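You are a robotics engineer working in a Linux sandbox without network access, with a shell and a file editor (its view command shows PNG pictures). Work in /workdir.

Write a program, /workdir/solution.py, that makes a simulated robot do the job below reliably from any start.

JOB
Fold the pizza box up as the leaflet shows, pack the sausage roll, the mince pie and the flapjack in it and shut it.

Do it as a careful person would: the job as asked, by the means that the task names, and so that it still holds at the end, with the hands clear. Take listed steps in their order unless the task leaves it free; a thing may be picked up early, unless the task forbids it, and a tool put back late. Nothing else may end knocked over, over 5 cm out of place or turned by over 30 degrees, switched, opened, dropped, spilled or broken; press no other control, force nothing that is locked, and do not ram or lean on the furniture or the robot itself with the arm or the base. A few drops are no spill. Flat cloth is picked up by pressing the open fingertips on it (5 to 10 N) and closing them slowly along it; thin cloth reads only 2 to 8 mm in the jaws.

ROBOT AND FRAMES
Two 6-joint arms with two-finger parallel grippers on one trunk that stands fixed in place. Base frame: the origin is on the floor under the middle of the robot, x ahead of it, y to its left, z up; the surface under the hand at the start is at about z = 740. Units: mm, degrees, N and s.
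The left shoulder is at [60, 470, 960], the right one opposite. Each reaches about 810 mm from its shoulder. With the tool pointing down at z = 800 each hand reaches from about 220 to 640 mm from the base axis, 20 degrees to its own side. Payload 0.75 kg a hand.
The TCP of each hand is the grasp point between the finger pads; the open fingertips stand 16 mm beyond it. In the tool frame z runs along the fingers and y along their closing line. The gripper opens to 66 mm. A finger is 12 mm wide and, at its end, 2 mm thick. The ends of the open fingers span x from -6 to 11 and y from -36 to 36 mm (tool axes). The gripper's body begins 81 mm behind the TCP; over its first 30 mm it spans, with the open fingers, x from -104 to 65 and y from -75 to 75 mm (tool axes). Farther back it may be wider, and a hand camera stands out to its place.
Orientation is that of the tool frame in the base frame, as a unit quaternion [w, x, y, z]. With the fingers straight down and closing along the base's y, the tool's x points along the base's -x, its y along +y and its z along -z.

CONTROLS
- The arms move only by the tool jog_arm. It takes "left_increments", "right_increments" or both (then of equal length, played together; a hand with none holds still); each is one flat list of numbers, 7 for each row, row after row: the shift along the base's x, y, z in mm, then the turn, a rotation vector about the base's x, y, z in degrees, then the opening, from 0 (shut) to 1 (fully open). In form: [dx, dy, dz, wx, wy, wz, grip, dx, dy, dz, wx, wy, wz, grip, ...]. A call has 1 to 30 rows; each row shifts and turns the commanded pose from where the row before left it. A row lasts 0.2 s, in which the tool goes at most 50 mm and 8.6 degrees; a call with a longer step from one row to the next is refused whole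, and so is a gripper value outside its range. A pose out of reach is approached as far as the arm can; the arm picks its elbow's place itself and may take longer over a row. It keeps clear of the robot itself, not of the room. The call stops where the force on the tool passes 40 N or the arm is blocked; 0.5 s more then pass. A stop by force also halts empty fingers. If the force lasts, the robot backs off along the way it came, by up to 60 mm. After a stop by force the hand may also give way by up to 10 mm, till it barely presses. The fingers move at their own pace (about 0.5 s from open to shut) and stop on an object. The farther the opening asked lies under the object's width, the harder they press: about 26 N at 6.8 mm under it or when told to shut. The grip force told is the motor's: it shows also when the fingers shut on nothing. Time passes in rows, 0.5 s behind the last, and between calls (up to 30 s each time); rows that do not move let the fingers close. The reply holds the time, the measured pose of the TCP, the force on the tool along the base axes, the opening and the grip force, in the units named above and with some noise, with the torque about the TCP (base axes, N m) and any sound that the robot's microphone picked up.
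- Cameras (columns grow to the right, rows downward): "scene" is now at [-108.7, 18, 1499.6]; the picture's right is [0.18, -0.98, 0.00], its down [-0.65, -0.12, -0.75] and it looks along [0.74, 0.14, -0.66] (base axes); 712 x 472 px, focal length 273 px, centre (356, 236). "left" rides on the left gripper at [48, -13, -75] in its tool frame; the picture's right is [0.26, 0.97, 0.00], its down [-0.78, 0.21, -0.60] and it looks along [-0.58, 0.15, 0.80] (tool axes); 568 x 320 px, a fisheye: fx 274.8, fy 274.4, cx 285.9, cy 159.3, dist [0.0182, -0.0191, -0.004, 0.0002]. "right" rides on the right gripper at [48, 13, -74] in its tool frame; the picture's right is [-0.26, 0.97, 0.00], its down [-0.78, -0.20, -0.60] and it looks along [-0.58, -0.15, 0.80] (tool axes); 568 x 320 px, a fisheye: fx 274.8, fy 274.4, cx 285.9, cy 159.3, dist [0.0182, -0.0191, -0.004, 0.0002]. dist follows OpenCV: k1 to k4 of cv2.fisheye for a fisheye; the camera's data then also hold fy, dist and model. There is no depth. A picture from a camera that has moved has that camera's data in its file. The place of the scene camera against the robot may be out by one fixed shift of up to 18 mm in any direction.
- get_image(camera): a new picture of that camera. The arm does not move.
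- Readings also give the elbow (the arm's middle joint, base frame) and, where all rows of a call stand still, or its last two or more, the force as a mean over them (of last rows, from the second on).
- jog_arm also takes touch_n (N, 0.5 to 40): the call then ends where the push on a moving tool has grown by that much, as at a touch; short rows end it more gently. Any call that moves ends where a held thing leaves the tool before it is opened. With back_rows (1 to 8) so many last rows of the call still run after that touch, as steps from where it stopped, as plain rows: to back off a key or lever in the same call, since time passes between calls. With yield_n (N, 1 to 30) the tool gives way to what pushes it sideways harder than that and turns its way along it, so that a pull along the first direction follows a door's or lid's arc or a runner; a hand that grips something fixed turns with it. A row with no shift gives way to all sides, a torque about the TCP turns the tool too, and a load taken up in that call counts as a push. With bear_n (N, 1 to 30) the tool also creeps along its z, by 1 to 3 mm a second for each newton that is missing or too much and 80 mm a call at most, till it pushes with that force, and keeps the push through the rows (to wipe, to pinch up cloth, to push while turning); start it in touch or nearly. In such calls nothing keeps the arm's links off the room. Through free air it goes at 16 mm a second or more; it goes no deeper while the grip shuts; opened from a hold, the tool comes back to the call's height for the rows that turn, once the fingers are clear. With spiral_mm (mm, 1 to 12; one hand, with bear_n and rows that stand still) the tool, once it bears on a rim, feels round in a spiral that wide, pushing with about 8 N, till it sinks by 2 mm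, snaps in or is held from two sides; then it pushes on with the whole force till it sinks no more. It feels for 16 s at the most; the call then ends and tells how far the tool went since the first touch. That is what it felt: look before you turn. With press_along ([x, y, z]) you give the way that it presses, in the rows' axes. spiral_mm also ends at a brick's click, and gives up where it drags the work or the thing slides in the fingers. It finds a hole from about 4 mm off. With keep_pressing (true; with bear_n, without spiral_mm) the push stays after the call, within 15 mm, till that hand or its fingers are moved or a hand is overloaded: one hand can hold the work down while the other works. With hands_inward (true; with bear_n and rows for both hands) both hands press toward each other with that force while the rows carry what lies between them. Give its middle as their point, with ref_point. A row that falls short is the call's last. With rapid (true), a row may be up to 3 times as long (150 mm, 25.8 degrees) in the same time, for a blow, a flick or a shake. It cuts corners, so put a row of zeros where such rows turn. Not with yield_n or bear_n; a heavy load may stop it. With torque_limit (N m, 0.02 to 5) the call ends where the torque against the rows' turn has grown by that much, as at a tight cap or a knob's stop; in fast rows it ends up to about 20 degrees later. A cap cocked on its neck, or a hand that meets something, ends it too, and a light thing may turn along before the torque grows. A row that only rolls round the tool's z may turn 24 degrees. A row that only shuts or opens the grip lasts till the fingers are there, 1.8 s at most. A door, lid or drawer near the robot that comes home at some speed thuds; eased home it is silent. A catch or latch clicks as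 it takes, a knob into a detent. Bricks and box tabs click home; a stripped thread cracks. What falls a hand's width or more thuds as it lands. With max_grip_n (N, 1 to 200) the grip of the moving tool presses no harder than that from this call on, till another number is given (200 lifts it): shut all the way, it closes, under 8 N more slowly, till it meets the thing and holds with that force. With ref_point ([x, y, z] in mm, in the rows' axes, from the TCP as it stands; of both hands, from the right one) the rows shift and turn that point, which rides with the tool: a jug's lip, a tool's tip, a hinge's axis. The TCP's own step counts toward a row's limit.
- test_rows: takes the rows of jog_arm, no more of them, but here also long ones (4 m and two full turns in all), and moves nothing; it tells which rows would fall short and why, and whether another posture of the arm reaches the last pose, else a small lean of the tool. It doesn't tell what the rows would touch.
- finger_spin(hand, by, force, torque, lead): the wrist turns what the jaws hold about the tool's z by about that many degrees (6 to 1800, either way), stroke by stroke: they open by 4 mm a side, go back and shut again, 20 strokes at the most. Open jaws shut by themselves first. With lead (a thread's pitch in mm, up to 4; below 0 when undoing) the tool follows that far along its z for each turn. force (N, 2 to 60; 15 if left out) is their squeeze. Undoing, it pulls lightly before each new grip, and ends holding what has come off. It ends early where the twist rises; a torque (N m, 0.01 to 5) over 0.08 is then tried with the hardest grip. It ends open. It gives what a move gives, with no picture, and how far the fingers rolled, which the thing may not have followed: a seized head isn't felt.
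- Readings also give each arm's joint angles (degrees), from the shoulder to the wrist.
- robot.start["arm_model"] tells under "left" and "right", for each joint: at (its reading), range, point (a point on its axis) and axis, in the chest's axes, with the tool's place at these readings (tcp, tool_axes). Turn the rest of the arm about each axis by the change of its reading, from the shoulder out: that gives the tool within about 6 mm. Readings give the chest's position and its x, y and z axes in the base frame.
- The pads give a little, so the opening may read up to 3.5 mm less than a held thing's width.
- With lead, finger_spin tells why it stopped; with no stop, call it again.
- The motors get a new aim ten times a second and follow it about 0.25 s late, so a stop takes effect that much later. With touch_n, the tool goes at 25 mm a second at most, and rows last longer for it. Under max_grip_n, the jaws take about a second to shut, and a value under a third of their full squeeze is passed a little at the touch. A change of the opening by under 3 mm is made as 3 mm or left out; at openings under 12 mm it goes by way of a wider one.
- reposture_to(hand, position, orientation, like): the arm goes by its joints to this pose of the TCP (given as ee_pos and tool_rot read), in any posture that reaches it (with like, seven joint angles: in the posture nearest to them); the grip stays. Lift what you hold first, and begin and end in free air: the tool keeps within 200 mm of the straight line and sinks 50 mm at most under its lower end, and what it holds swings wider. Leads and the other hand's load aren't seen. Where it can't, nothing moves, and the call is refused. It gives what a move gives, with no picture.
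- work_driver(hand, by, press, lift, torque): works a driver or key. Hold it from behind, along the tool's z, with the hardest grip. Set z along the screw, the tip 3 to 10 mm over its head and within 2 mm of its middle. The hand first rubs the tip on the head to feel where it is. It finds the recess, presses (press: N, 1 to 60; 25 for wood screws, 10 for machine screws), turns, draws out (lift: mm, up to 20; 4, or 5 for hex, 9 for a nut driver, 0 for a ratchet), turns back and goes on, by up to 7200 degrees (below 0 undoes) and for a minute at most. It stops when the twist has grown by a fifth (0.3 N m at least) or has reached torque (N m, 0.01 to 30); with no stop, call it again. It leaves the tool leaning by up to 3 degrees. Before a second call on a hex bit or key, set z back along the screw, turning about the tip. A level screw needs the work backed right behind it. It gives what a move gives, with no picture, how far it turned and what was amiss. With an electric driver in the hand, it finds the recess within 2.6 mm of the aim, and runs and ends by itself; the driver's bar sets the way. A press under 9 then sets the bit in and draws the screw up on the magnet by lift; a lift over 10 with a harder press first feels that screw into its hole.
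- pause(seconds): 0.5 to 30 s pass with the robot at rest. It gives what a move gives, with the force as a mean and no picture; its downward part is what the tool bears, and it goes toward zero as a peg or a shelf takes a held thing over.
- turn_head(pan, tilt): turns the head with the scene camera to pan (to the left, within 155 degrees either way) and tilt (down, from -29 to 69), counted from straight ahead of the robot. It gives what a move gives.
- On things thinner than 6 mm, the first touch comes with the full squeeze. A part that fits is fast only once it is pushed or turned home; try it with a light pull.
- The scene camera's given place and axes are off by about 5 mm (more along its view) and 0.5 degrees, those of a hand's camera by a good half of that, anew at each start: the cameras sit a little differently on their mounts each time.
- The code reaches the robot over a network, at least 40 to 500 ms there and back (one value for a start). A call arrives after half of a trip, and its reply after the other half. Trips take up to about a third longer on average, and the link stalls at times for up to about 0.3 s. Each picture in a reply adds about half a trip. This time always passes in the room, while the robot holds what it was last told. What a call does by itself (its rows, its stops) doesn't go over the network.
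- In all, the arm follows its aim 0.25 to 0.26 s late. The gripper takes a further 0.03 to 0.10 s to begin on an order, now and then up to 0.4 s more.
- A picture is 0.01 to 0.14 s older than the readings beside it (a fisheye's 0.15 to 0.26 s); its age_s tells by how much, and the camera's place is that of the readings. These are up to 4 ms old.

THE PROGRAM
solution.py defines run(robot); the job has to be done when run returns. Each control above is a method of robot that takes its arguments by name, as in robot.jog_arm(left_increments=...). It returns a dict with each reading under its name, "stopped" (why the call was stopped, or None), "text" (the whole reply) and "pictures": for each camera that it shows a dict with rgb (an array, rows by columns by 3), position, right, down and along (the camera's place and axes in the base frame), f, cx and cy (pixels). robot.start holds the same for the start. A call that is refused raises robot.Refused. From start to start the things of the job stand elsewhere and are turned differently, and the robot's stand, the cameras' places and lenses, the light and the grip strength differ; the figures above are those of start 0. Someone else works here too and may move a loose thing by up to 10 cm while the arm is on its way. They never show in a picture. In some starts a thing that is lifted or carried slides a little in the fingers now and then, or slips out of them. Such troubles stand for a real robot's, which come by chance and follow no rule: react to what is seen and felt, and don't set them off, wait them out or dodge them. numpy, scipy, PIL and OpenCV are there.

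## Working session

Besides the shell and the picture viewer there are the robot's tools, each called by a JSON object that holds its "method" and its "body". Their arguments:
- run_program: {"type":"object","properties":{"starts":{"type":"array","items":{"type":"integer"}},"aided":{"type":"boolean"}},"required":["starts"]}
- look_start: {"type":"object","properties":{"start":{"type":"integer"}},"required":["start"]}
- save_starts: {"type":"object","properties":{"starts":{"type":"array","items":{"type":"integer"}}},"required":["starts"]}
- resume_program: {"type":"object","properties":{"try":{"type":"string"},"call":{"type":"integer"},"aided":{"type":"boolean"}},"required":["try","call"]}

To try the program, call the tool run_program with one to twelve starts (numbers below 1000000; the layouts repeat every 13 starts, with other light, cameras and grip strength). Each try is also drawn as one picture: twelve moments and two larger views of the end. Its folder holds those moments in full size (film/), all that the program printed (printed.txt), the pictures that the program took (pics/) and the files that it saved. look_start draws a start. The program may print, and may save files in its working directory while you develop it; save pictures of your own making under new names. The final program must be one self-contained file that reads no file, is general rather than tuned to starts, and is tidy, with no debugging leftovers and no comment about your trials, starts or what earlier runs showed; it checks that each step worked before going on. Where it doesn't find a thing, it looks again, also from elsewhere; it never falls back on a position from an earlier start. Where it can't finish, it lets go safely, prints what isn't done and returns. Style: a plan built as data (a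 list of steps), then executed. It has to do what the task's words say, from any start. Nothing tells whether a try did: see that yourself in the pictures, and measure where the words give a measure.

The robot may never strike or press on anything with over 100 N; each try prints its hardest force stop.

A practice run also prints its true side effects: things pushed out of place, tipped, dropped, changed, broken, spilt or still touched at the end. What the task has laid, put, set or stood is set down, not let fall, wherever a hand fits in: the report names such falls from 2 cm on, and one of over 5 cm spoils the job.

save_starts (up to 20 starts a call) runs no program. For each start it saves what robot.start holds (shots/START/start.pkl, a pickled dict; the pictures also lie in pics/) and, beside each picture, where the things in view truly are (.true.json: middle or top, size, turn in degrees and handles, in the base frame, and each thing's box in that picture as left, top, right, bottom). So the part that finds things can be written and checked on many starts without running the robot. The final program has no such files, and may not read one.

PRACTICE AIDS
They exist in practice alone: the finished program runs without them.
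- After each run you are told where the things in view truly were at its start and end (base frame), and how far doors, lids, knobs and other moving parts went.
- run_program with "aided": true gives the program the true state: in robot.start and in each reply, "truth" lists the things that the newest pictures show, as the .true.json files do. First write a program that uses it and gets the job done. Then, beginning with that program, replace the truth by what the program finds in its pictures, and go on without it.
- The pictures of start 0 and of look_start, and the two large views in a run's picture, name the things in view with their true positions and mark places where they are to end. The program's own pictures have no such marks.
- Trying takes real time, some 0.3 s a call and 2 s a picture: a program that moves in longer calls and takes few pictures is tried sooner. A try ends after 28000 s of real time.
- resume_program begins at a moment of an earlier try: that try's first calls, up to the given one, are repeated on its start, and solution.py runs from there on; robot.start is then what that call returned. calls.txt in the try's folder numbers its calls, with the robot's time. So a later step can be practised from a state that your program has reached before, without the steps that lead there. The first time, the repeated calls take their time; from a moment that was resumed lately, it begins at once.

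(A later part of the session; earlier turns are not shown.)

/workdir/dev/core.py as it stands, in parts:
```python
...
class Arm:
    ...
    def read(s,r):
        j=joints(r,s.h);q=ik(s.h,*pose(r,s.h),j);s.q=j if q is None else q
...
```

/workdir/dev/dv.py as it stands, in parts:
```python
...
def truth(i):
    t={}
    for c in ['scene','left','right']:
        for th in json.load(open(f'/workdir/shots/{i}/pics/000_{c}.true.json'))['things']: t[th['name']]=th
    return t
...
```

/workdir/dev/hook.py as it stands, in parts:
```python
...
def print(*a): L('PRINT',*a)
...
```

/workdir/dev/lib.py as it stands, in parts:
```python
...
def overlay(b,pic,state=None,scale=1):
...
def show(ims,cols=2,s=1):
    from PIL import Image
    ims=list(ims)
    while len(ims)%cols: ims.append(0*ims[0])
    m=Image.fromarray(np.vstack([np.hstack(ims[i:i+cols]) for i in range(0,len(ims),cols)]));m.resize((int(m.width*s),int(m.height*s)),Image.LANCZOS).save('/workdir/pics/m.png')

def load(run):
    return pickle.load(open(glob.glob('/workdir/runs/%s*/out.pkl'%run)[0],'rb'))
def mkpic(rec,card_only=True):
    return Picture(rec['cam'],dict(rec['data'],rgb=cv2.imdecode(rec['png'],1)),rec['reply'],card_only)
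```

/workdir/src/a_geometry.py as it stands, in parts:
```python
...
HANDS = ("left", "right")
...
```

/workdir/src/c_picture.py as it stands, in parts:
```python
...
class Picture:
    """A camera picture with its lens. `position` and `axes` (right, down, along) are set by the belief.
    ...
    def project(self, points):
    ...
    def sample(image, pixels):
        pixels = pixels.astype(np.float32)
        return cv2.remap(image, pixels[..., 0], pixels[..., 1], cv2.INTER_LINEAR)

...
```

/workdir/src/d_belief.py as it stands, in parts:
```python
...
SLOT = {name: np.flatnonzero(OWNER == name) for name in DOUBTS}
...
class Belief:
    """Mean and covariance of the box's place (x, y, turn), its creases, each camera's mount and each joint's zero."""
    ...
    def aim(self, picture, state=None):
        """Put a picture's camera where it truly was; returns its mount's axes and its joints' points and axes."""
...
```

```bash
cd /workdir; for s in 4 0 6; do echo "--- $s"; cut -c1-170 runs/058_start$s/log.txt | head -${N:-110}; done
```

```text
--- 4
== #0 find the blank t=0.0
#5 LOOK locate<find_blan ok 85%/441 [402. -57.  -0.] d [ 4.8  4.7 -0.2] 
#9 LOOK look<find_blan ok 83%/673 [391. -57.  -1.] d [-6.2  4.8 -0.3] 
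#13 LOOK look<find_blan ok 83%/664 [390. -56.  -1.] d [-7.4  5.8 -0.3] 
== #13 slide the blank into reach t=15.9
== #13 calibrate the arms on it t=15.9
#19 LOOK look<calibrate ok 76%/742 [389. -60.  -1.] d [-8.   2.4 -0.3] 
#25 LOOK look<calibrate ok 71%/999 [386. -59.  -0.] d [-10.6   3.4  -0. ] 
#31 LOOK look<calibrate ok 65%/825 [388. -60.  -0.] d [-9.2  2.2 -0.1] 
#37 LOOK look<calibrate ok 73%/631 [387. -60.  -0.] d [-9.6  1.8 -0.2] 
#43 LOOK look<calibrate ok 65%/995 [390. -62.  -1.] d [-7.5  0.1 -0.4] 
#49 LOOK look<calibrate BAD 57%/1115 [392. -63.  -1.] d [-5.3 -1.4 -0.7] 
#49 LOOK locate<look ok 85%/441 [390. -62.  -1.] d [-7.4  0.1 -0.4] 
#55 LOOK look<calibrate BAD 58%/1113 [392. -64.  -1.] d [-5.3 -1.5 -0.7] 
#55 LOOK locate<look ok 85%/441 [390. -62.  -1.] d [-7.4  0.1 -0.4] 
#61 LOOK look<calibrate BAD 57%/1117 [392. -64.  -1.] d [-5.4 -1.5 -0.7] 
#61 LOOK locate<look ok 85%/441 [390. -62.  -1.] d [-7.5  0.1 -0.4] 
PRINT calibrate the arms on it: the box is not seen
#62 let_go l (56,239,137) e(3,-3,7) F(1,-1,-5) w66.0  
#63 let_go r (56,-301,134) e(4,-0,4) F(1,1,-4) w66.0  
#69 LOOK look<calibrate ok 77%/762 [389. -61.  -1.] d [-8.4  0.9 -0.4] 
#75 LOOK look<calibrate ok 70%/1018 [389. -61.  -1.] d [-8.3  0.8 -0.4] 
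#81 LOOK look<calibrate ok 66%/826 [389. -61.  -1.] d [-8.2  0.7 -0.4] 
#87 LOOK look<calibrate ok 72%/639 [389. -61.  -1.] d [-8.4  0.6 -0.5] 
#93 LOOK look<calibrate ok 66%/1001 [389. -62.  -1.] d [-7.9  0.3 -0.5] 
#99 LOOK look<calibrate BAD 55%/1122 [391. -62.  -1.] d [-6.2 -0.5 -0.7] 
#99 LOOK locate<look ok 85%/441 [389. -62.  -1.] d [-8.   0.2 -0.5] 
#105 LOOK look<calibrate BAD 56%/1118 [391. -63.  -1.] d [-5.8 -1.3 -0.7] 
#105 LOOK locate<look ok 85%/441 [389. -62.  -1.] d [-8.   0.2 -0.5] 
#111 LOOK look<calibrate BAD 57%/1121 [391. -64.  -1.] d [-5.5 -1.6 -0.7] 
#111 LOOK locate<look ok 85%/441 [389. -62.  -1.] d [-8.   0.2 -0.5] 
PRINT calibrate the arms on it: the box is not seen
#112 let_go l (56,240,147) e(4,-2,17) F(1,-0,-6) w66.0  
#113 let_go r (56,-301,135) e(5,-0,5) F(-0,1,-5) w66.0  
#119 LOOK look<calibrate ok 76%/761 [389. -62.  -1.] d [-8.2  0.5 -0.6] 
#125 LOOK look<calibrate ok 70%/1002 [389. -62.  -1.] d [-8.1  0.3 -0.5] 
#131 LOOK look<calibrate ok 66%/828 [389. -62.  -1.] d [-8.1  0.3 -0.5] 
#137 LOOK look<calibrate ok 72%/639 [389. -62.  -1.] d [-8.3  0.4 -0.5] 
#143 LOOK look<calibrate ok 67%/1008 [389. -62.  -1.] d [-8.1  0.1 -0.6] 
#149 LOOK look<calibrate BAD 54%/1115 [390. -62.  -1.] d [-6.5 -0.4 -0.6] 
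#149 LOOK locate<look ok 85%/441 [389. -62.  -1.] d [-8.2 -0.  -0.5] 
#155 LOOK look<calibrate BAD 55%/1116 [391. -63.  -1.] d [-6.3 -1.  -0.6] 
#155 LOOK locate<look ok 85%/441 [389. -62.  -1.] d [-8.2  0.  -0.5] 
#161 LOOK look<calibrate BAD 55%/1117 [391. -63.  -1.] d [-6.3 -0.9 -0.6] 
#161 LOOK locate<look ok 85%/441 [389. -62.  -1.] d [-8.2  0.  -0.5] 
PRINT calibrate the arms on it: the box is not seen
#162 let_go l (58,240,149) e(6,-1,18) F(5,-2,-5) w66.0  
#163 let_go r (55,-301,135) e(3,-0,4) F(1,-1,-4) w66.0  
== #163 prise the near side up t=170.3
#165 land<prise_sid r (-100,-45,2) e(-2,0,-2) F(3,5,23) w65.7  
#166 prise_sid<counted r (-100,-45,2) e(-2,-0,-2) F(-1,-1,20) w65.7  
#167 prise_sid<counted r (-100,-46,1) e(-2,-1,-2) F(-1,-1,18) w65.7  
#168 prise_sid<counted r (-101,-46,1) e(-2,-1,-3) F(-3,-3,17) w66.0  
#169 prise_sid<counted r (-97,-47,1) e(-2,-2,-2) F(-3,-5,24) w55.5  
#170 prise_sid<counted r (-94,-47,16) e(-5,-2,-3) F(-9,-9,24) w47.1  ns=40
#171 prise_sid<counted r (-109,-42,64) e(-1,3,1) F(5,8,-4) w66.0 b(10,4,-0,0) ns=15
#177 LOOK look<prise_sid BAD 59%/1037 [398. -58.  -1.] d [-8.8 -0.5 -0.3] ns=13/~15
#177 LOOK locate<look ok 82%/436 [398. -59.  -1.] d [-8.6 -0.6 -0.4] ns=13/~15
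#183 LOOK look<prise_sid BAD 59%/1057 [398. -59.  -1.] d [-9.1 -0.6 -0.3] ns=14/~15
#183 LOOK locate<look ok 84%/441 [397. -59.  -1.] d [-9.8 -0.6 -0.2] ns=-10/~15
#189 LOOK look<prise_sid BAD 60%/1029 [398. -59.  -1.] d [-9.3 -0.8 -0.3] ns=14/~15
#189 LOOK locate<look ok 83%/441 [397. -59.  -1.] d [-9.7 -0.6 -0.3] ns=15/~15
PRINT prise the near side up: the box is not seen
#190 let_go l (2,186,197) e(2,-2,16) F(0,-0,-5) w66.0  
#191 let_go r (5,-159,186) e(2,2,6) F(2,1,-4) w66.0  
== #191 fold the near side t=208.2
#194 land<press_bas l (23,48,21) e(3,-7,15) F(-7,9,35) w20.1 b(4,-6,0,0) 
#196 fold_side<counted r (-88,-46,16) e(-0,-1,-0) F(-3,-6,3) w66.0 b(4,-6,0,0) 
#197 play<fold_side r (-24,-45,31) e(1,0,2) F(-6,-4,12) w66.0 b(4,-6,0,0) ns=135
#197 play<fold_side l (24,48,21) e(4,-7,15) F(-4,8,32) w20.1 b(4,-6,0,0) 
#198 held ns=138 nfe=-9 nbe=-8
#199 held 
#200 play<fold_side r (-81,-44,117) e(-0,1,-0) F(0,0,-6) w66.0 b(5,-7,1,0) ns=83 nfe=-1 nbe=-1
#200 play<fold_side l (25,48,20) e(5,-7,14) F(-2,5,34) w20.1 b(5,-7,1,0) 
#208 LOOK look<fold_side BAD 59%/1275 [401. -62.  -1.] d [-9.5  0.  -0.6] ns=81/~83
#208 LOOK locate<look ok 83%/504 [400. -62.  -0.] d [-11.1  -0.4  -0.2] ns=81/~83
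#214 LOOK look<fold_side BAD 60%/1264 [401. -62.  -0.] d [-10.   -0.1  -0.5] ns=82/~83
#214 LOOK locate<look ok 83%/503 [400. -62.  -0.] d [-11.2  -0.4  -0.2] ns=81/~83
#220 LOOK look<fold_side BAD 60%/1257 [401. -62.  -0.] d [-10.1  -0.2  -0.5] ns=82/~83
#220 LOOK locate<look ok 83%/504 [400. -62.  -0.] d [-11.3  -0.4  -0.2] ns=81/~83
PRINT fold the near side: the box is not seen
#221 let_go l (5,187,188) e(4,-2,7) F(2,0,-5) w66.0  
#222 let_go r (5,-158,186) e(3,1,5) F(2,1,-5) w66.0  
== #222 start the far side's crease t=317.8
#225 tip_over<tip_far_s r (-84,-43,21) e(-2,2,1) F(1,0,4) w44.1  
#228 land<tip_over l (83,50,16) e(2,-5,11) F(1,0,27) w3.9 b(3,-5,-0,0) 
#229 tip_over<tip_far_s r (-75,-44,21) e(7,1,1) F(6,4,0) w2.1 b(3,-5,-0,0) ns=86
  #230 stopped in row 5 (left hand): the force on the tool passed its limit at 46 N (the readings are from after the stop); the commanded pose is now the measured one
#230 tip_over<tip_far_s r (-66,-49,47) e(16,-4,-53) F(7,8,-5) w1.8 b(5,-7,1,8) ns=95 fs=4
PRINT start the far side's crease: stopped in row 5 (left hand): the force on the tool passed its limit at 46 N (the readings are from after the stop); the commanded pose
#231 let_go l (91,44,144) e(6,-3,14) F(1,-1,-5) w23.7 b(5,-8,0,8) 
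#232 let_go r (-59,-45,144) e(6,4,14) F(2,1,-4) w21.3 b(4,-8,0,0) ns=83
#235 tip_over<tip_far_s r (-82,-44,21) e(-0,1,1) F(0,0,3) w44.4 b(4,-8,0,0) 
#238 land<tip_over l (85,52,15) e(4,-3,10) F(-1,1,29) w3.3 b(7,-11,0,0) 
#239 tip_over<tip_far_s r (-72,-44,23) e(10,1,3) F(6,3,1) w2.1 b(7,-12,0,0) 
  #240 stopped in row 4 (left hand): the force on the tool passed its limit at 46 N (the readings are from after the stop); the commanded pose is now the measured one
#240 tip_over<tip_far_s r (-64,-48,44) e(18,-3,-56) F(5,5,-3) w1.8 b(8,-14,0,6) ns=92
PRINT start the far side's crease: stopped in row 4 (left hand): the force on the tool passed its limit at 46 N (the readings are from after the stop); the commanded pose
#241 let_go l (92,46,145) e(7,-4,15) F(2,-1,-6) w23.4 b(8,-14,1,6) 
#242 let_go r (-59,-44,142) e(5,4,12) F(0,1,-5) w21.6 b(7,-14,1,0) ns=83
#245 tip_over<tip_far_s r (-82,-44,22) e(0,1,2) F(1,1,4) w43.5 b(7,-14,1,0) 
#248 land<tip_over l (85,52,15) e(4,-3,10) F(-1,3,28) w4.8 b(10,-17,0,0) 
#249 tip_over<tip_far_s r (-70,-45,25) e(12,-0,5) F(6,1,1) w2.4 b(9,-17,0,0) 
  #250 stopped in row 4 (left hand): the force on the tool passed its limit at 47 N (the readings are from after the stop); the commanded pose is now the measured one
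#250 tip_over<tip_far_s r (-65,-48,38) e(17,-3,-62) F(6,7,-3) w1.8 b(8,-19,1,4) ns=92
PRINT start the far side's crease: stopped in row 4 (left hand): the force on the tool passed its limit at 47 N (the readings are from after the stop); the commanded pose
#251 let_go l (92,45,144) e(7,-5,14) F(0,-1,-5) w24.9 b(7,-20,1,4) 
#252 let_go r (-60,-45,144) e(6,4,14) F(1,1,-5) w21.9 b(8,-20,1,0) ns=83
#253 let_go l (97,40,199) e(5,-4,33) F(1,-2,-4) w45.3 b(8,-20,1,0) 
#254 let_go r (-55,-41,182) e(5,4,18) F(1,1,-4) w42.3 b(8,-20,1,0) 
--- 0
== #0 find the blank t=0.0
#7 LOOK locate<find_blan ok 83%/441 [439. -56. -12.] d [ 4.8 -3.5 -0.2] 
#11 LOOK look<find_blan ok 76%/691 [435. -58. -12.] d [ 0.7 -5.  -0.3] 
#15 LOOK look<find_blan ok 80%/698 [432. -56. -12.] d [-2.3 -2.6 -0.3] 
== #15 slide the blank into reach t=21.2
#18 land<drag_blan r (-1,-48,8) e(-1,2,3) F(2,1,21) w56.1  
#19 drag_blan<counted r (-24,-57,8) e(-1,0,3) F(6,5,9) w56.7 b(-20,-2,2,0) 
#27 LOOK look<drag_blan ok 80%/1082 [409. -53.  -9.] d [-5.1  1.9  0.4] 
#30 land<drag_blan r (-2,-48,7) e(-2,2,2) F(-3,-4,24) w55.9  
#31 drag_blan<counted r (-9,-55,8) e(-6,0,3) F(5,6,10) w56.3  
#39 LOOK look<drag_blan ok 80%/1058 [405. -53.  -9.] d [-6.9  2.4  0.3] 
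#42 land<drag_blan r (-2,-50,7) e(-2,0,2) F(-3,-4,21) w55.9  
#43 drag_blan<counted r (-6,-55,8) e(-7,0,3) F(2,3,9) w56.1  
#51 LOOK look<drag_blan ok 81%/1067 [404. -53.  -8.] d [-7.   2.5  0.3] 
#54 land<drag_blan r (-3,-51,7) e(-3,-1,2) F(-3,-5,26) w55.4  
#55 drag_blan<counted r (-5,-54,8) e(-6,0,3) F(-3,-3,28) w55.0  
#63 LOOK look<drag_blan ok 80%/1066 [405. -53.  -8.] d [-6.9  2.5  0.4] 
#64 let_go l (-30,181,187) e(2,0,6) F(1,-2,-5) w65.9  
#65 let_go r (19,-164,192) e(3,2,12) F(1,1,-5) w65.5  
PRINT Not done: slide the blank into reach; calibrate the arms on it; prise the near side up; fold the near side; start the far side's crease; fold the far side; fold the
== #65 end t=103.2 
--- 6
== #0 find the blank t=0.0
#5 LOOK locate<find_blan ok 86%/441 [459. -47.  13.] d [ 5.9 -2.4 -0.2] 
#9 LOOK look<find_blan ok 78%/703 [453. -45.  13.] d [ 0.5  0.5 -0.2] 
#13 LOOK look<find_blan ok 78%/708 [456. -42.  14.] d [ 3.2  2.7 -0.1] 
== #13 slide the blank into reach t=16.2
#16 land<drag_blan r (-4,-49,1) e(-4,1,-4) F(5,2,13) w55.5  
#17 drag_blan<counted r (-80,-49,1) e(-7,-0,-4) F(10,4,3) w55.8 b(-60,-18,-3,0) 
#25 LOOK look<drag_blan ok 80%/1079 [398. -59.  11.] d [ 4.7  3.1 -0.4] 
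#28 land<drag_blan r (-2,-51,3) e(-2,-1,-2) F(4,3,14) w55.8  
#29 drag_blan<counted r (-17,-41,3) e(-7,6,-2) F(6,3,0) w56.4 b(-15,3,-1,0) 
#37 LOOK look<drag_blan ok 79%/1071 [385. -55.  10.] d [ 7.7  3.6 -0.3] 
#40 land<drag_blan r (-1,-50,3) e(-1,-0,-2) F(1,-0,18) w55.8  
#41 drag_blan<counted r (6,-59,3) e(3,-6,-2) F(3,3,1) w55.5 b(5,-8,-1,0) 
#49 LOOK look<drag_blan ok 79%/1078 [390. -62.   9.] d [ 7.7  4.7 -0.1] 
#52 land<drag_blan r (-1,-51,3) e(-1,-1,-2) F(1,-0,16) w56.1  
#53 drag_blan<counted r (2,-49,3) e(1,-4,-2) F(-8,-8,15) w56.1  
#61 LOOK look<drag_blan ok 79%/1080 [391. -61.   9.] d [ 8.7  4.7 -0.3] 
#62 let_go l (40,185,203) e(2,-4,17) F(1,-2,-5) w66.0  
#63 let_go r (-10,-153,195) e(7,2,12) F(0,0,-5) w66.0  
PRINT Not done: slide the blank into reach; calibrate the arms on it; prise the near side up; fold the near side; start the far side's crease; fold the far side; fold the
== #63 end t=82.7 
```

```bash
cd /workdir; cat > dev/t2.py <<'E'
exec(open('dev/lib.py').read())
for r in ('057_start4','058_start4'):
    d=load(r)
    for l in d['looks'][:12]:
        s,c=l['post'];print(r,l['n'],l.get('ok'),'L',s[SLOT['left']],'| sd',np.sqrt(c.diagonal()[SLOT['left']])[6:])
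E
python dev/t2.py; grep -n "LOOK" runs/057_start4/log.txt | head -12 | cut -c1-150
```

```text
057_start4 5 True L [0. 0. 0. 0. 0. 0. 0. 0. 0. 0. 0. 0.] | sd [0.9 0.8 0.8 2.3 2.3 2.3]
057_start4 9 True L [-0. -0.  0.  0.  0.  0.  0.  0.  0.  0.  0.  0.] | sd [0.9 0.8 0.8 2.3 2.3 2.3]
057_start4 13 True L [-0.  0. -0.  0.  0.  0.  0.  0.  0.  0.  0.  0.] | sd [0.9 0.8 0.8 2.3 2.3 2.3]
057_start4 18 True L [-0.  0. -0.  0.  0.  0.  0.  0.  0.  0.  0.  0.] | sd [0.9 0.8 0.8 2.3 2.3 2.3]
057_start4 22 True L [-0.  0. -0.  0.  0.  0.  0.  0.  0.  0.  0.  0.] | sd [0.9 0.8 0.8 2.3 2.3 2.3]
057_start4 26 True L [-0.  0. -0.  0.  0.  0.  0.  0.  0.  0.  0.  0.] | sd [0.9 0.8 0.8 2.3 2.3 2.3]
057_start4 31 True L [-0.  0. -0.  0.  0.  0.  0.  0.  0.  0.  0.  0.] | sd [0.9 0.8 0.8 2.3 2.3 2.3]
057_start4 35 True L [-0.  0. -0.  0.  0.  0.  0.  0.  0.  0.  0.  0.] | sd [0.9 0.8 0.8 2.3 2.3 2.3]
057_start4 39 True L [-0.  0. -0.  0.  0.  0.  0.  0.  0.  0.  0.  0.] | sd [0.9 0.8 0.8 2.3 2.3 2.3]
057_start4 45 True L [-0.85  2.6  -0.18  0.01  0.01 -0.   -1.53 -0.32  0.26 -0.45  1.56 -0.73] | sd [0.5  0.46 0.68 0.56 0.83 0.74]
057_start4 51 True L [-1.25 -3.35  1.55  0.34  0.59  0.    0.04  0.1  -0.3  -3.8   1.9   1.57] | sd [0.27 0.42 0.41 0.27 0.35 0.56]
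057_start4 57 True L [ 0.82  0.93 -2.99  0.24  0.8  -0.02  0.84  0.96 -0.45 -4.61  1.14  2.98] | sd [0.12 0.34 0.39 0.12 0.21 0.28]
058_start4 5 True L [0. 0. 0. 0. 0. 0. 0. 0. 0. 0. 0. 0.] | sd [0.9 0.8 0.8 2.3 2.3 2.3]
058_start4 9 True L [0. 0. 0. 0. 0. 0. 0. 0. 0. 0. 0. 0.] | sd [0.9 0.8 0.8 2.3 2.3 2.3]
058_start4 13 True L [ 0. -0. -0. -0.  0.  0.  0.  0.  0.  0.  0.  0.] | sd [0.9 0.8 0.8 2.3 2.3 2.3]
058_start4 19 True L [-1.11  2.9  -0.17  0.02  0.02 -0.   -1.79 -0.34  0.26 -0.12  1.45 -0.95] | sd [0.52 0.48 0.69 0.63 0.91 0.86]
058_start4 25 True L [ 1.19 -4.53 -2.87  0.33  0.34  0.02 -2.05 -0.27  0.38 -0.73  2.26 -0.49] | sd [0.41 0.44 0.48 0.38 0.39 0.79]
058_start4 31 True L [ 2.06 -6.97  3.1   0.44  0.38  0.03 -2.4  -0.8  -0.11 -0.76  3.14 -1.12] | sd [0.17 0.38 0.45 0.16 0.25 0.35]
058_start4 37 True L [ 2.96 -7.41  1.92  0.41  0.32  0.03 -2.4  -0.53 -0.4  -0.77  3.31 -1.14] | sd [0.14 0.23 0.27 0.12 0.24 0.3 ]
058_start4 43 True L [-2.99 -7.72  2.21  0.6   0.01  0.01 -2.16 -0.49 -0.44 -0.6   3.72 -1.45] | sd [0.11 0.16 0.2  0.1  0.15 0.27]
058_start4 49 False L [-3.21 -7.97  3.98  0.57  0.08  0.03 -2.17 -0.35 -0.85 -0.96  3.76 -1.57] | sd [0.06 0.12 0.14 0.04 0.08 0.23]
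058_start4 49 True L [-2.98 -7.72  2.21  0.6   0.01  0.01 -2.16 -0.49 -0.44 -0.6   3.72 -1.45] | sd [0.11 0.16 0.2  0.1  0.15 0.27]
058_start4 55 False L [-3.14 -7.92  3.55  0.58  0.07  0.03 -2.16 -0.36 -0.77 -0.91  3.73 -1.5 ] | sd [0.06 0.12 0.14 0.04 0.08 0.24]
058_start4 55 True L [-2.97 -7.73  2.2   0.6   0.01  0.01 -2.16 -0.49 -0.44 -0.6   3.72 -1.45] | sd [0.11 0.16 0.2  0.1  0.15 0.27]
2:#5 LOOK locate<find_blan ok 85%/441 [402. -57.  -0.] d [ 4.6  4.8 -0.2] 
3:#9 LOOK look<find_blan ok 82%/676 [392. -58.  -1.] d [-5.1  4.3 -0.3] 
4:#13 LOOK look<find_blan ok 82%/668 [391. -57.  -1.] d [-6.3  5.1 -0.3] 
5:#18 LOOK locate<find_blan ok 85%/441 [390. -57.  -1.] d [-6.9  5.2 -0.3] 
6:#22 LOOK look<find_blan ok 79%/682 [390. -57.  -1.] d [-7.   5.2 -0.3] 
7:#26 LOOK look<find_blan ok 82%/670 [390. -57.  -1.] d [-7.5  5.3 -0.3] 
8:#31 LOOK locate<find_blan ok 85%/441 [389. -57.  -1.] d [-7.9  5.3 -0.3] 
9:#35 LOOK look<find_blan ok 83%/656 [389. -57.  -1.] d [-7.9  5.1 -0.3] 
10:#39 LOOK look<find_blan ok 83%/659 [389. -57.  -1.] d [-7.9  5.3 -0.3] 
13:#45 LOOK look<calibrate ok 77%/733 [388. -59.  -1.] d [-8.8  3.  -0.3] 
14:#51 LOOK look<calibrate ok 78%/1015 [393. -61.  -0.] d [-4.4  1.3 -0.2] 
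15:#57 LOOK look<calibrate ok 80%/836 [391. -59.  -0.] d [-6.2  2.5 -0.1] 
```

```bash
cd /workdir; ls runs/056_start0 runs/056_start0/pics | head -50; ls dev; python - <<'E'
import pickle,glob
for f in glob.glob('/workdir/runs/056_start0/*.pkl'):
    d=pickle.load(open(f,'rb'));print(f,type(d),len(d))
    x=d[0] if isinstance(d,list) else d
    print(type(x), x.keys() if isinstance(x,dict) else [type(y) for y in x])
E
grep -l 056 dev/*.py
```

```text
runs/056_start0:
calls.txt
film
film.png
out.pkl
pics
printed.txt
solution.py

runs/056_start0/pics:
000_left.json
000_left.png
000_right.json
000_right.png
000_scene.json
000_scene.png
006_scene.json
006_scene.png
009_left.json
009_left.png
013_left.json
013_left.png
017_left.json
017_left.png
020_left.json
020_left.png
024_left.json
024_left.png
029_left.json
029_left.png
033_left.json
033_left.png
037_left.json
037_left.png
040_left.json
040_left.png
045_left.json
045_left.png
049_left.json
049_left.png
053_left.json
053_left.png
056_left.json
056_left.png
060_left.json
060_left.png
064_left.json
064_left.png
069_right.json
069_right.png
build.py
cal1.py
cal4.pkl
core.py
core_old.py
core_v1.py
dry.py
dry2.py
dv.py
fit0.py
geo_truth.py
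hook.py
ident.py
ident2.py
ident3.pkl
ident3.py
ident4.pkl
ident4.py
ident5.py
kid.py
kid2.py
lg.py
lib.py
lib0.py
mk.sh
mont.py
prim.py
reach.py
t1.py
t2.py
t3.py
t4.py
t5.py
zoom.py
/workdir/runs/056_start0/out.pkl <class 'dict'> 2
<class 'dict'> dict_keys(['log', 'pics'])
dev/ident3.py
dev/t3.py
dev/t4.py
dev/t5.py
```

```bash
cd /workdir; cat dev/t5.py; python - <<'E'
import pickle,glob
d=pickle.load(open('/workdir/runs/056_start0/out.pkl','rb'))
print(len(d['pics']));p=d['pics'][3]
print(type(p), {k:type(v) for k,v in p.items()} if isinstance(p,dict) else [type(v) for v in p])
E
grep -n "def exp" -A40 runs/056_start0/solution.py | head -60
```

```text
exec(open('dev/lib.py').read())
import t2
ims=[];S=[]
for s in range(12):
    P=list(pickle.load(open(f'runs/056_start{s}/out.pkl','rb'))['pics'].values());b,tr,H=t2.calib(s,[0,1,2,3,4,5,8]);c=vec(*dv.truth(s)['mince pie']['centre'])
    col=[]
    for k in (0,2):
        pic=Picture(P[k]['cam'],P[k],P[k]['read']);b.aim(pic)
        G=np.stack([*(c[:2,None,None]-np.mgrid[-160:160:2.,-160:160:2.]),np.full((160,160),762.)],-1);im=pic.sample(pic.rgb,pic.project(G))
        sat=np.log(im[...,0]+12)-np.log(im[...,2]+12);col+=[im,np.dstack([np.clip(sat*200,0,255)]*3)]
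    ims.append(np.hstack(col).astype(np.uint8))
show(ims,2)
32
171:def exp(b):
172-    park=lambda h:goto(b,h,(250,-440*SIGN[h],950),tool(0,0))
173-    for h in HANDS: park(h)
174-    b.call('turn_head',pan=3,tilt=55);b.call('pause',seconds=.5);b.pic('scene')
175-    for h in HANDS:
176-        for i,v in enumerate(VIEWS[h]+VIEWS[h][-2::-1]):
177-            goto(b,h,*v)
178-            if i in(5,9): b.call('jog_arm',**{h+'_increments':[0,0,0,0,0,0,0 if i==5 else 1]*3})
179-            b.call('pause',seconds=.6);b.pic(h)
180-        park(h)
181-    b.pic('scene')Traceback (most recent call last):
  File "<stdin>", line 3, in <module>
KeyError: 3
```

```bash
cd /workdir; cat > dev/t2.py <<'E'
exec(open('dev/lib.py').read())
d=load('058_start4');P={p['n']:p for p in d['pics']};good=load('057_start4')['looks'][-1]['post'][0]
print(good[SLOT['left']],good[SLOT['right']],good[SLOT['scene']])
ims=[]
for l in d['looks'][3:6]:
    b=Belief();b.state=l['post'][0].copy();pic=mkpic(P[l['pics'][0]]);ims.append(overlay(b,pic))
    for k in('left','right','scene'): b.state[SLOT[k]]=good[SLOT[k]]
    b.state[:3]=load('057_start4')['looks'][14]['post'][0][:3]
    ims.append(overlay(b,pic))
show(ims,2,1.3)
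E
python dev/t2.py
```

```text
[-4.81  2.56  0.81  0.1   0.13 -0.08  1.18  0.18  0.41 -3.74  1.38  2.26] [-0.23 -0.41 -0.97 -0.19 -0.21 -0.   -1.25 -0.12  0.33  2.86  2.16 -0.09] [-12.9    1.04  -8.2   -0.1   -0.25  -0.12]
```

View /workdir/pics/m.png

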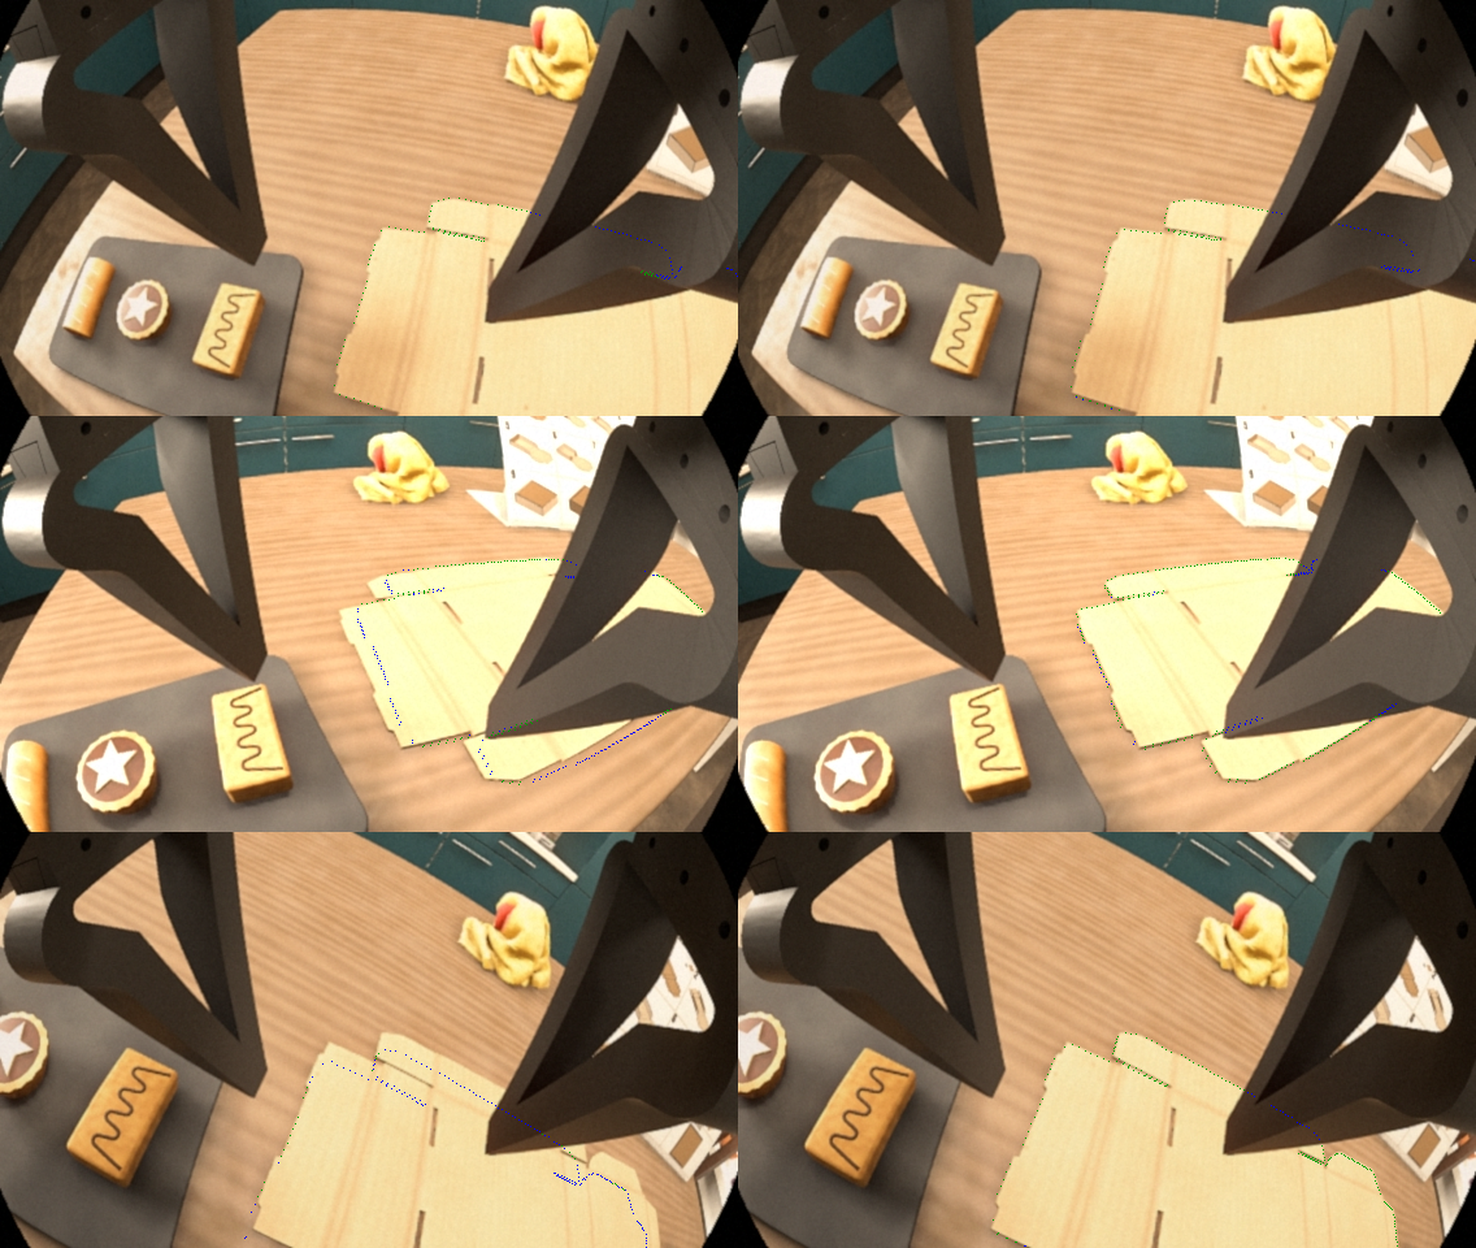

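```bash
cd /workdir; python - <<'E'
exec(open('dev/lib.py').read())
st=pickle.load(open('shots/12/start.pkl','rb'));b=Belief();ims=[]
for c in ('scene','right','left'):
    pic=Picture(c,st['pictures'][c],st);b.aim(pic)
    g=np.mgrid[800:-50:-1.5,500:-700:-1.5];G=np.stack([g[0],g[1],0*g[0]+740],-1);im=pic.sample(np.ascontiguousarray(pic.data['rgb']),pic.project(G))
    for x in range(0,800,100): cv2.line(im,(0,int((800-x)/1.5)),(800,int((800-x)/1.5)),(0,0,255) if x==400 else (90,90,90),1)
    for y in range(-700,500,100): cv2.line(im,(int((500-y)/1.5),0),(int((500-y)/1.5),600),(0,0,255) if y==0 else (90,90,90),1)
    ims.append(im)
show(ims[:2],2)
print({k:(v['centre'],v.get('yaw')) for k,v in dv.truth(12).items() if 'pizza' not in k})
E
```

```text
{'sausage roll': ([546.0, 7.0, 759.0], -20.0), 'mince pie': ([581.0, 84.0, 759.0], -24.0), 'flapjack': ([616.0, 162.0, 757.0], -29.0), 'slate board': ([581.0, 84.0, 744.0], -24.0)}
```

View /workdir/pics/m.png

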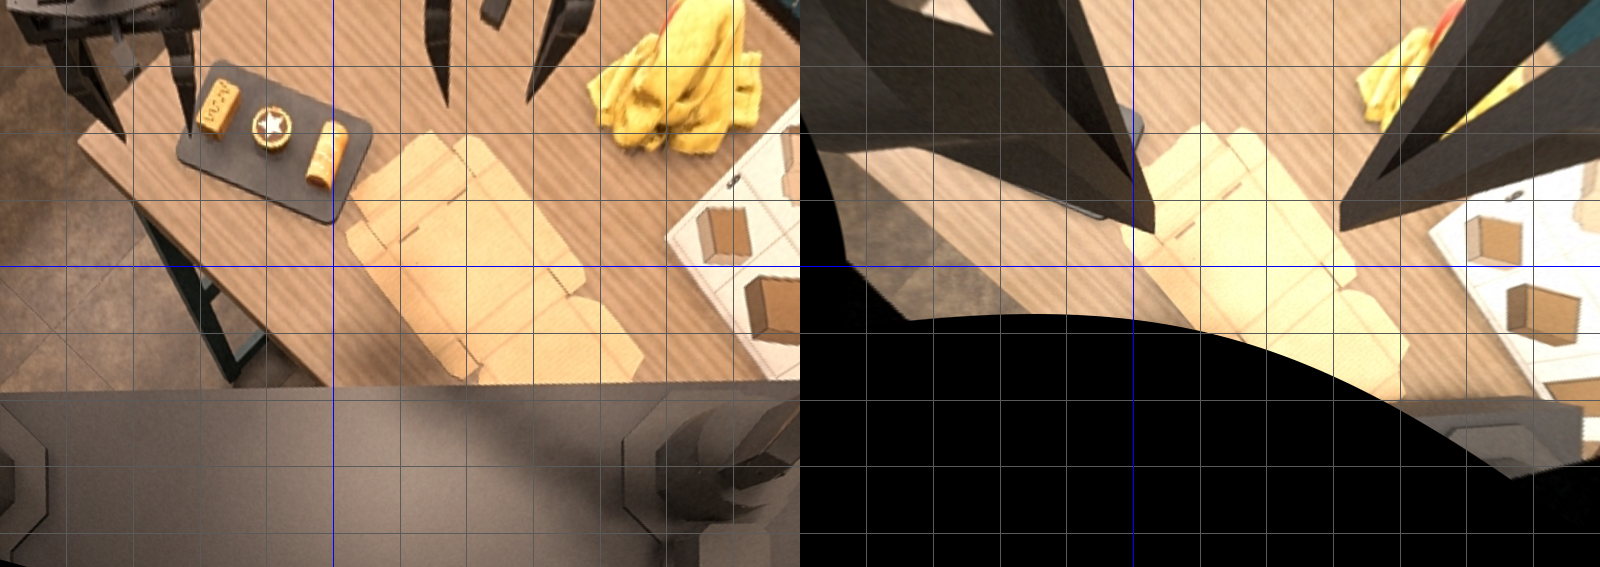

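```bash
cd /workdir; python - <<'E'
exec(open('dev/lib.py').read())
ims=[]
FINGER=np.array([(-7,32,17),(12,32,17),(-7,37,17),(12,37,17),(-22,32,-60),(30,32,-60),(-22,68,-55),(30,68,-55)],float)
for run in('058_start4','058_start6','058_start0'):
  d=load(run)
  for cam in HANDS:
    recs=[p for p in d['pics'] if p['cam']==cam][:20]
    im=np.median([cv2.imdecode(r['png'],1) for r in recs],0).astype(np.uint8)
    pic=mkpic(recs[0]);pic.position,pic.axes=pic.mount
    for s in(1,-1):
        P=FINGER*(1,s,1);pts=np.concatenate([P[:,None]+k*(P-P[:,None]) for k in np.linspace(0,1,6)]).reshape(-1,3)
        cv2.polylines(im,[cv2.convexHull(np.int32(pic.project(pts)))],True,(0,255,0))
    ims.append(im[::-1,::-1])
show(ims,2,1.2)
E
```

```text
(no output)
```

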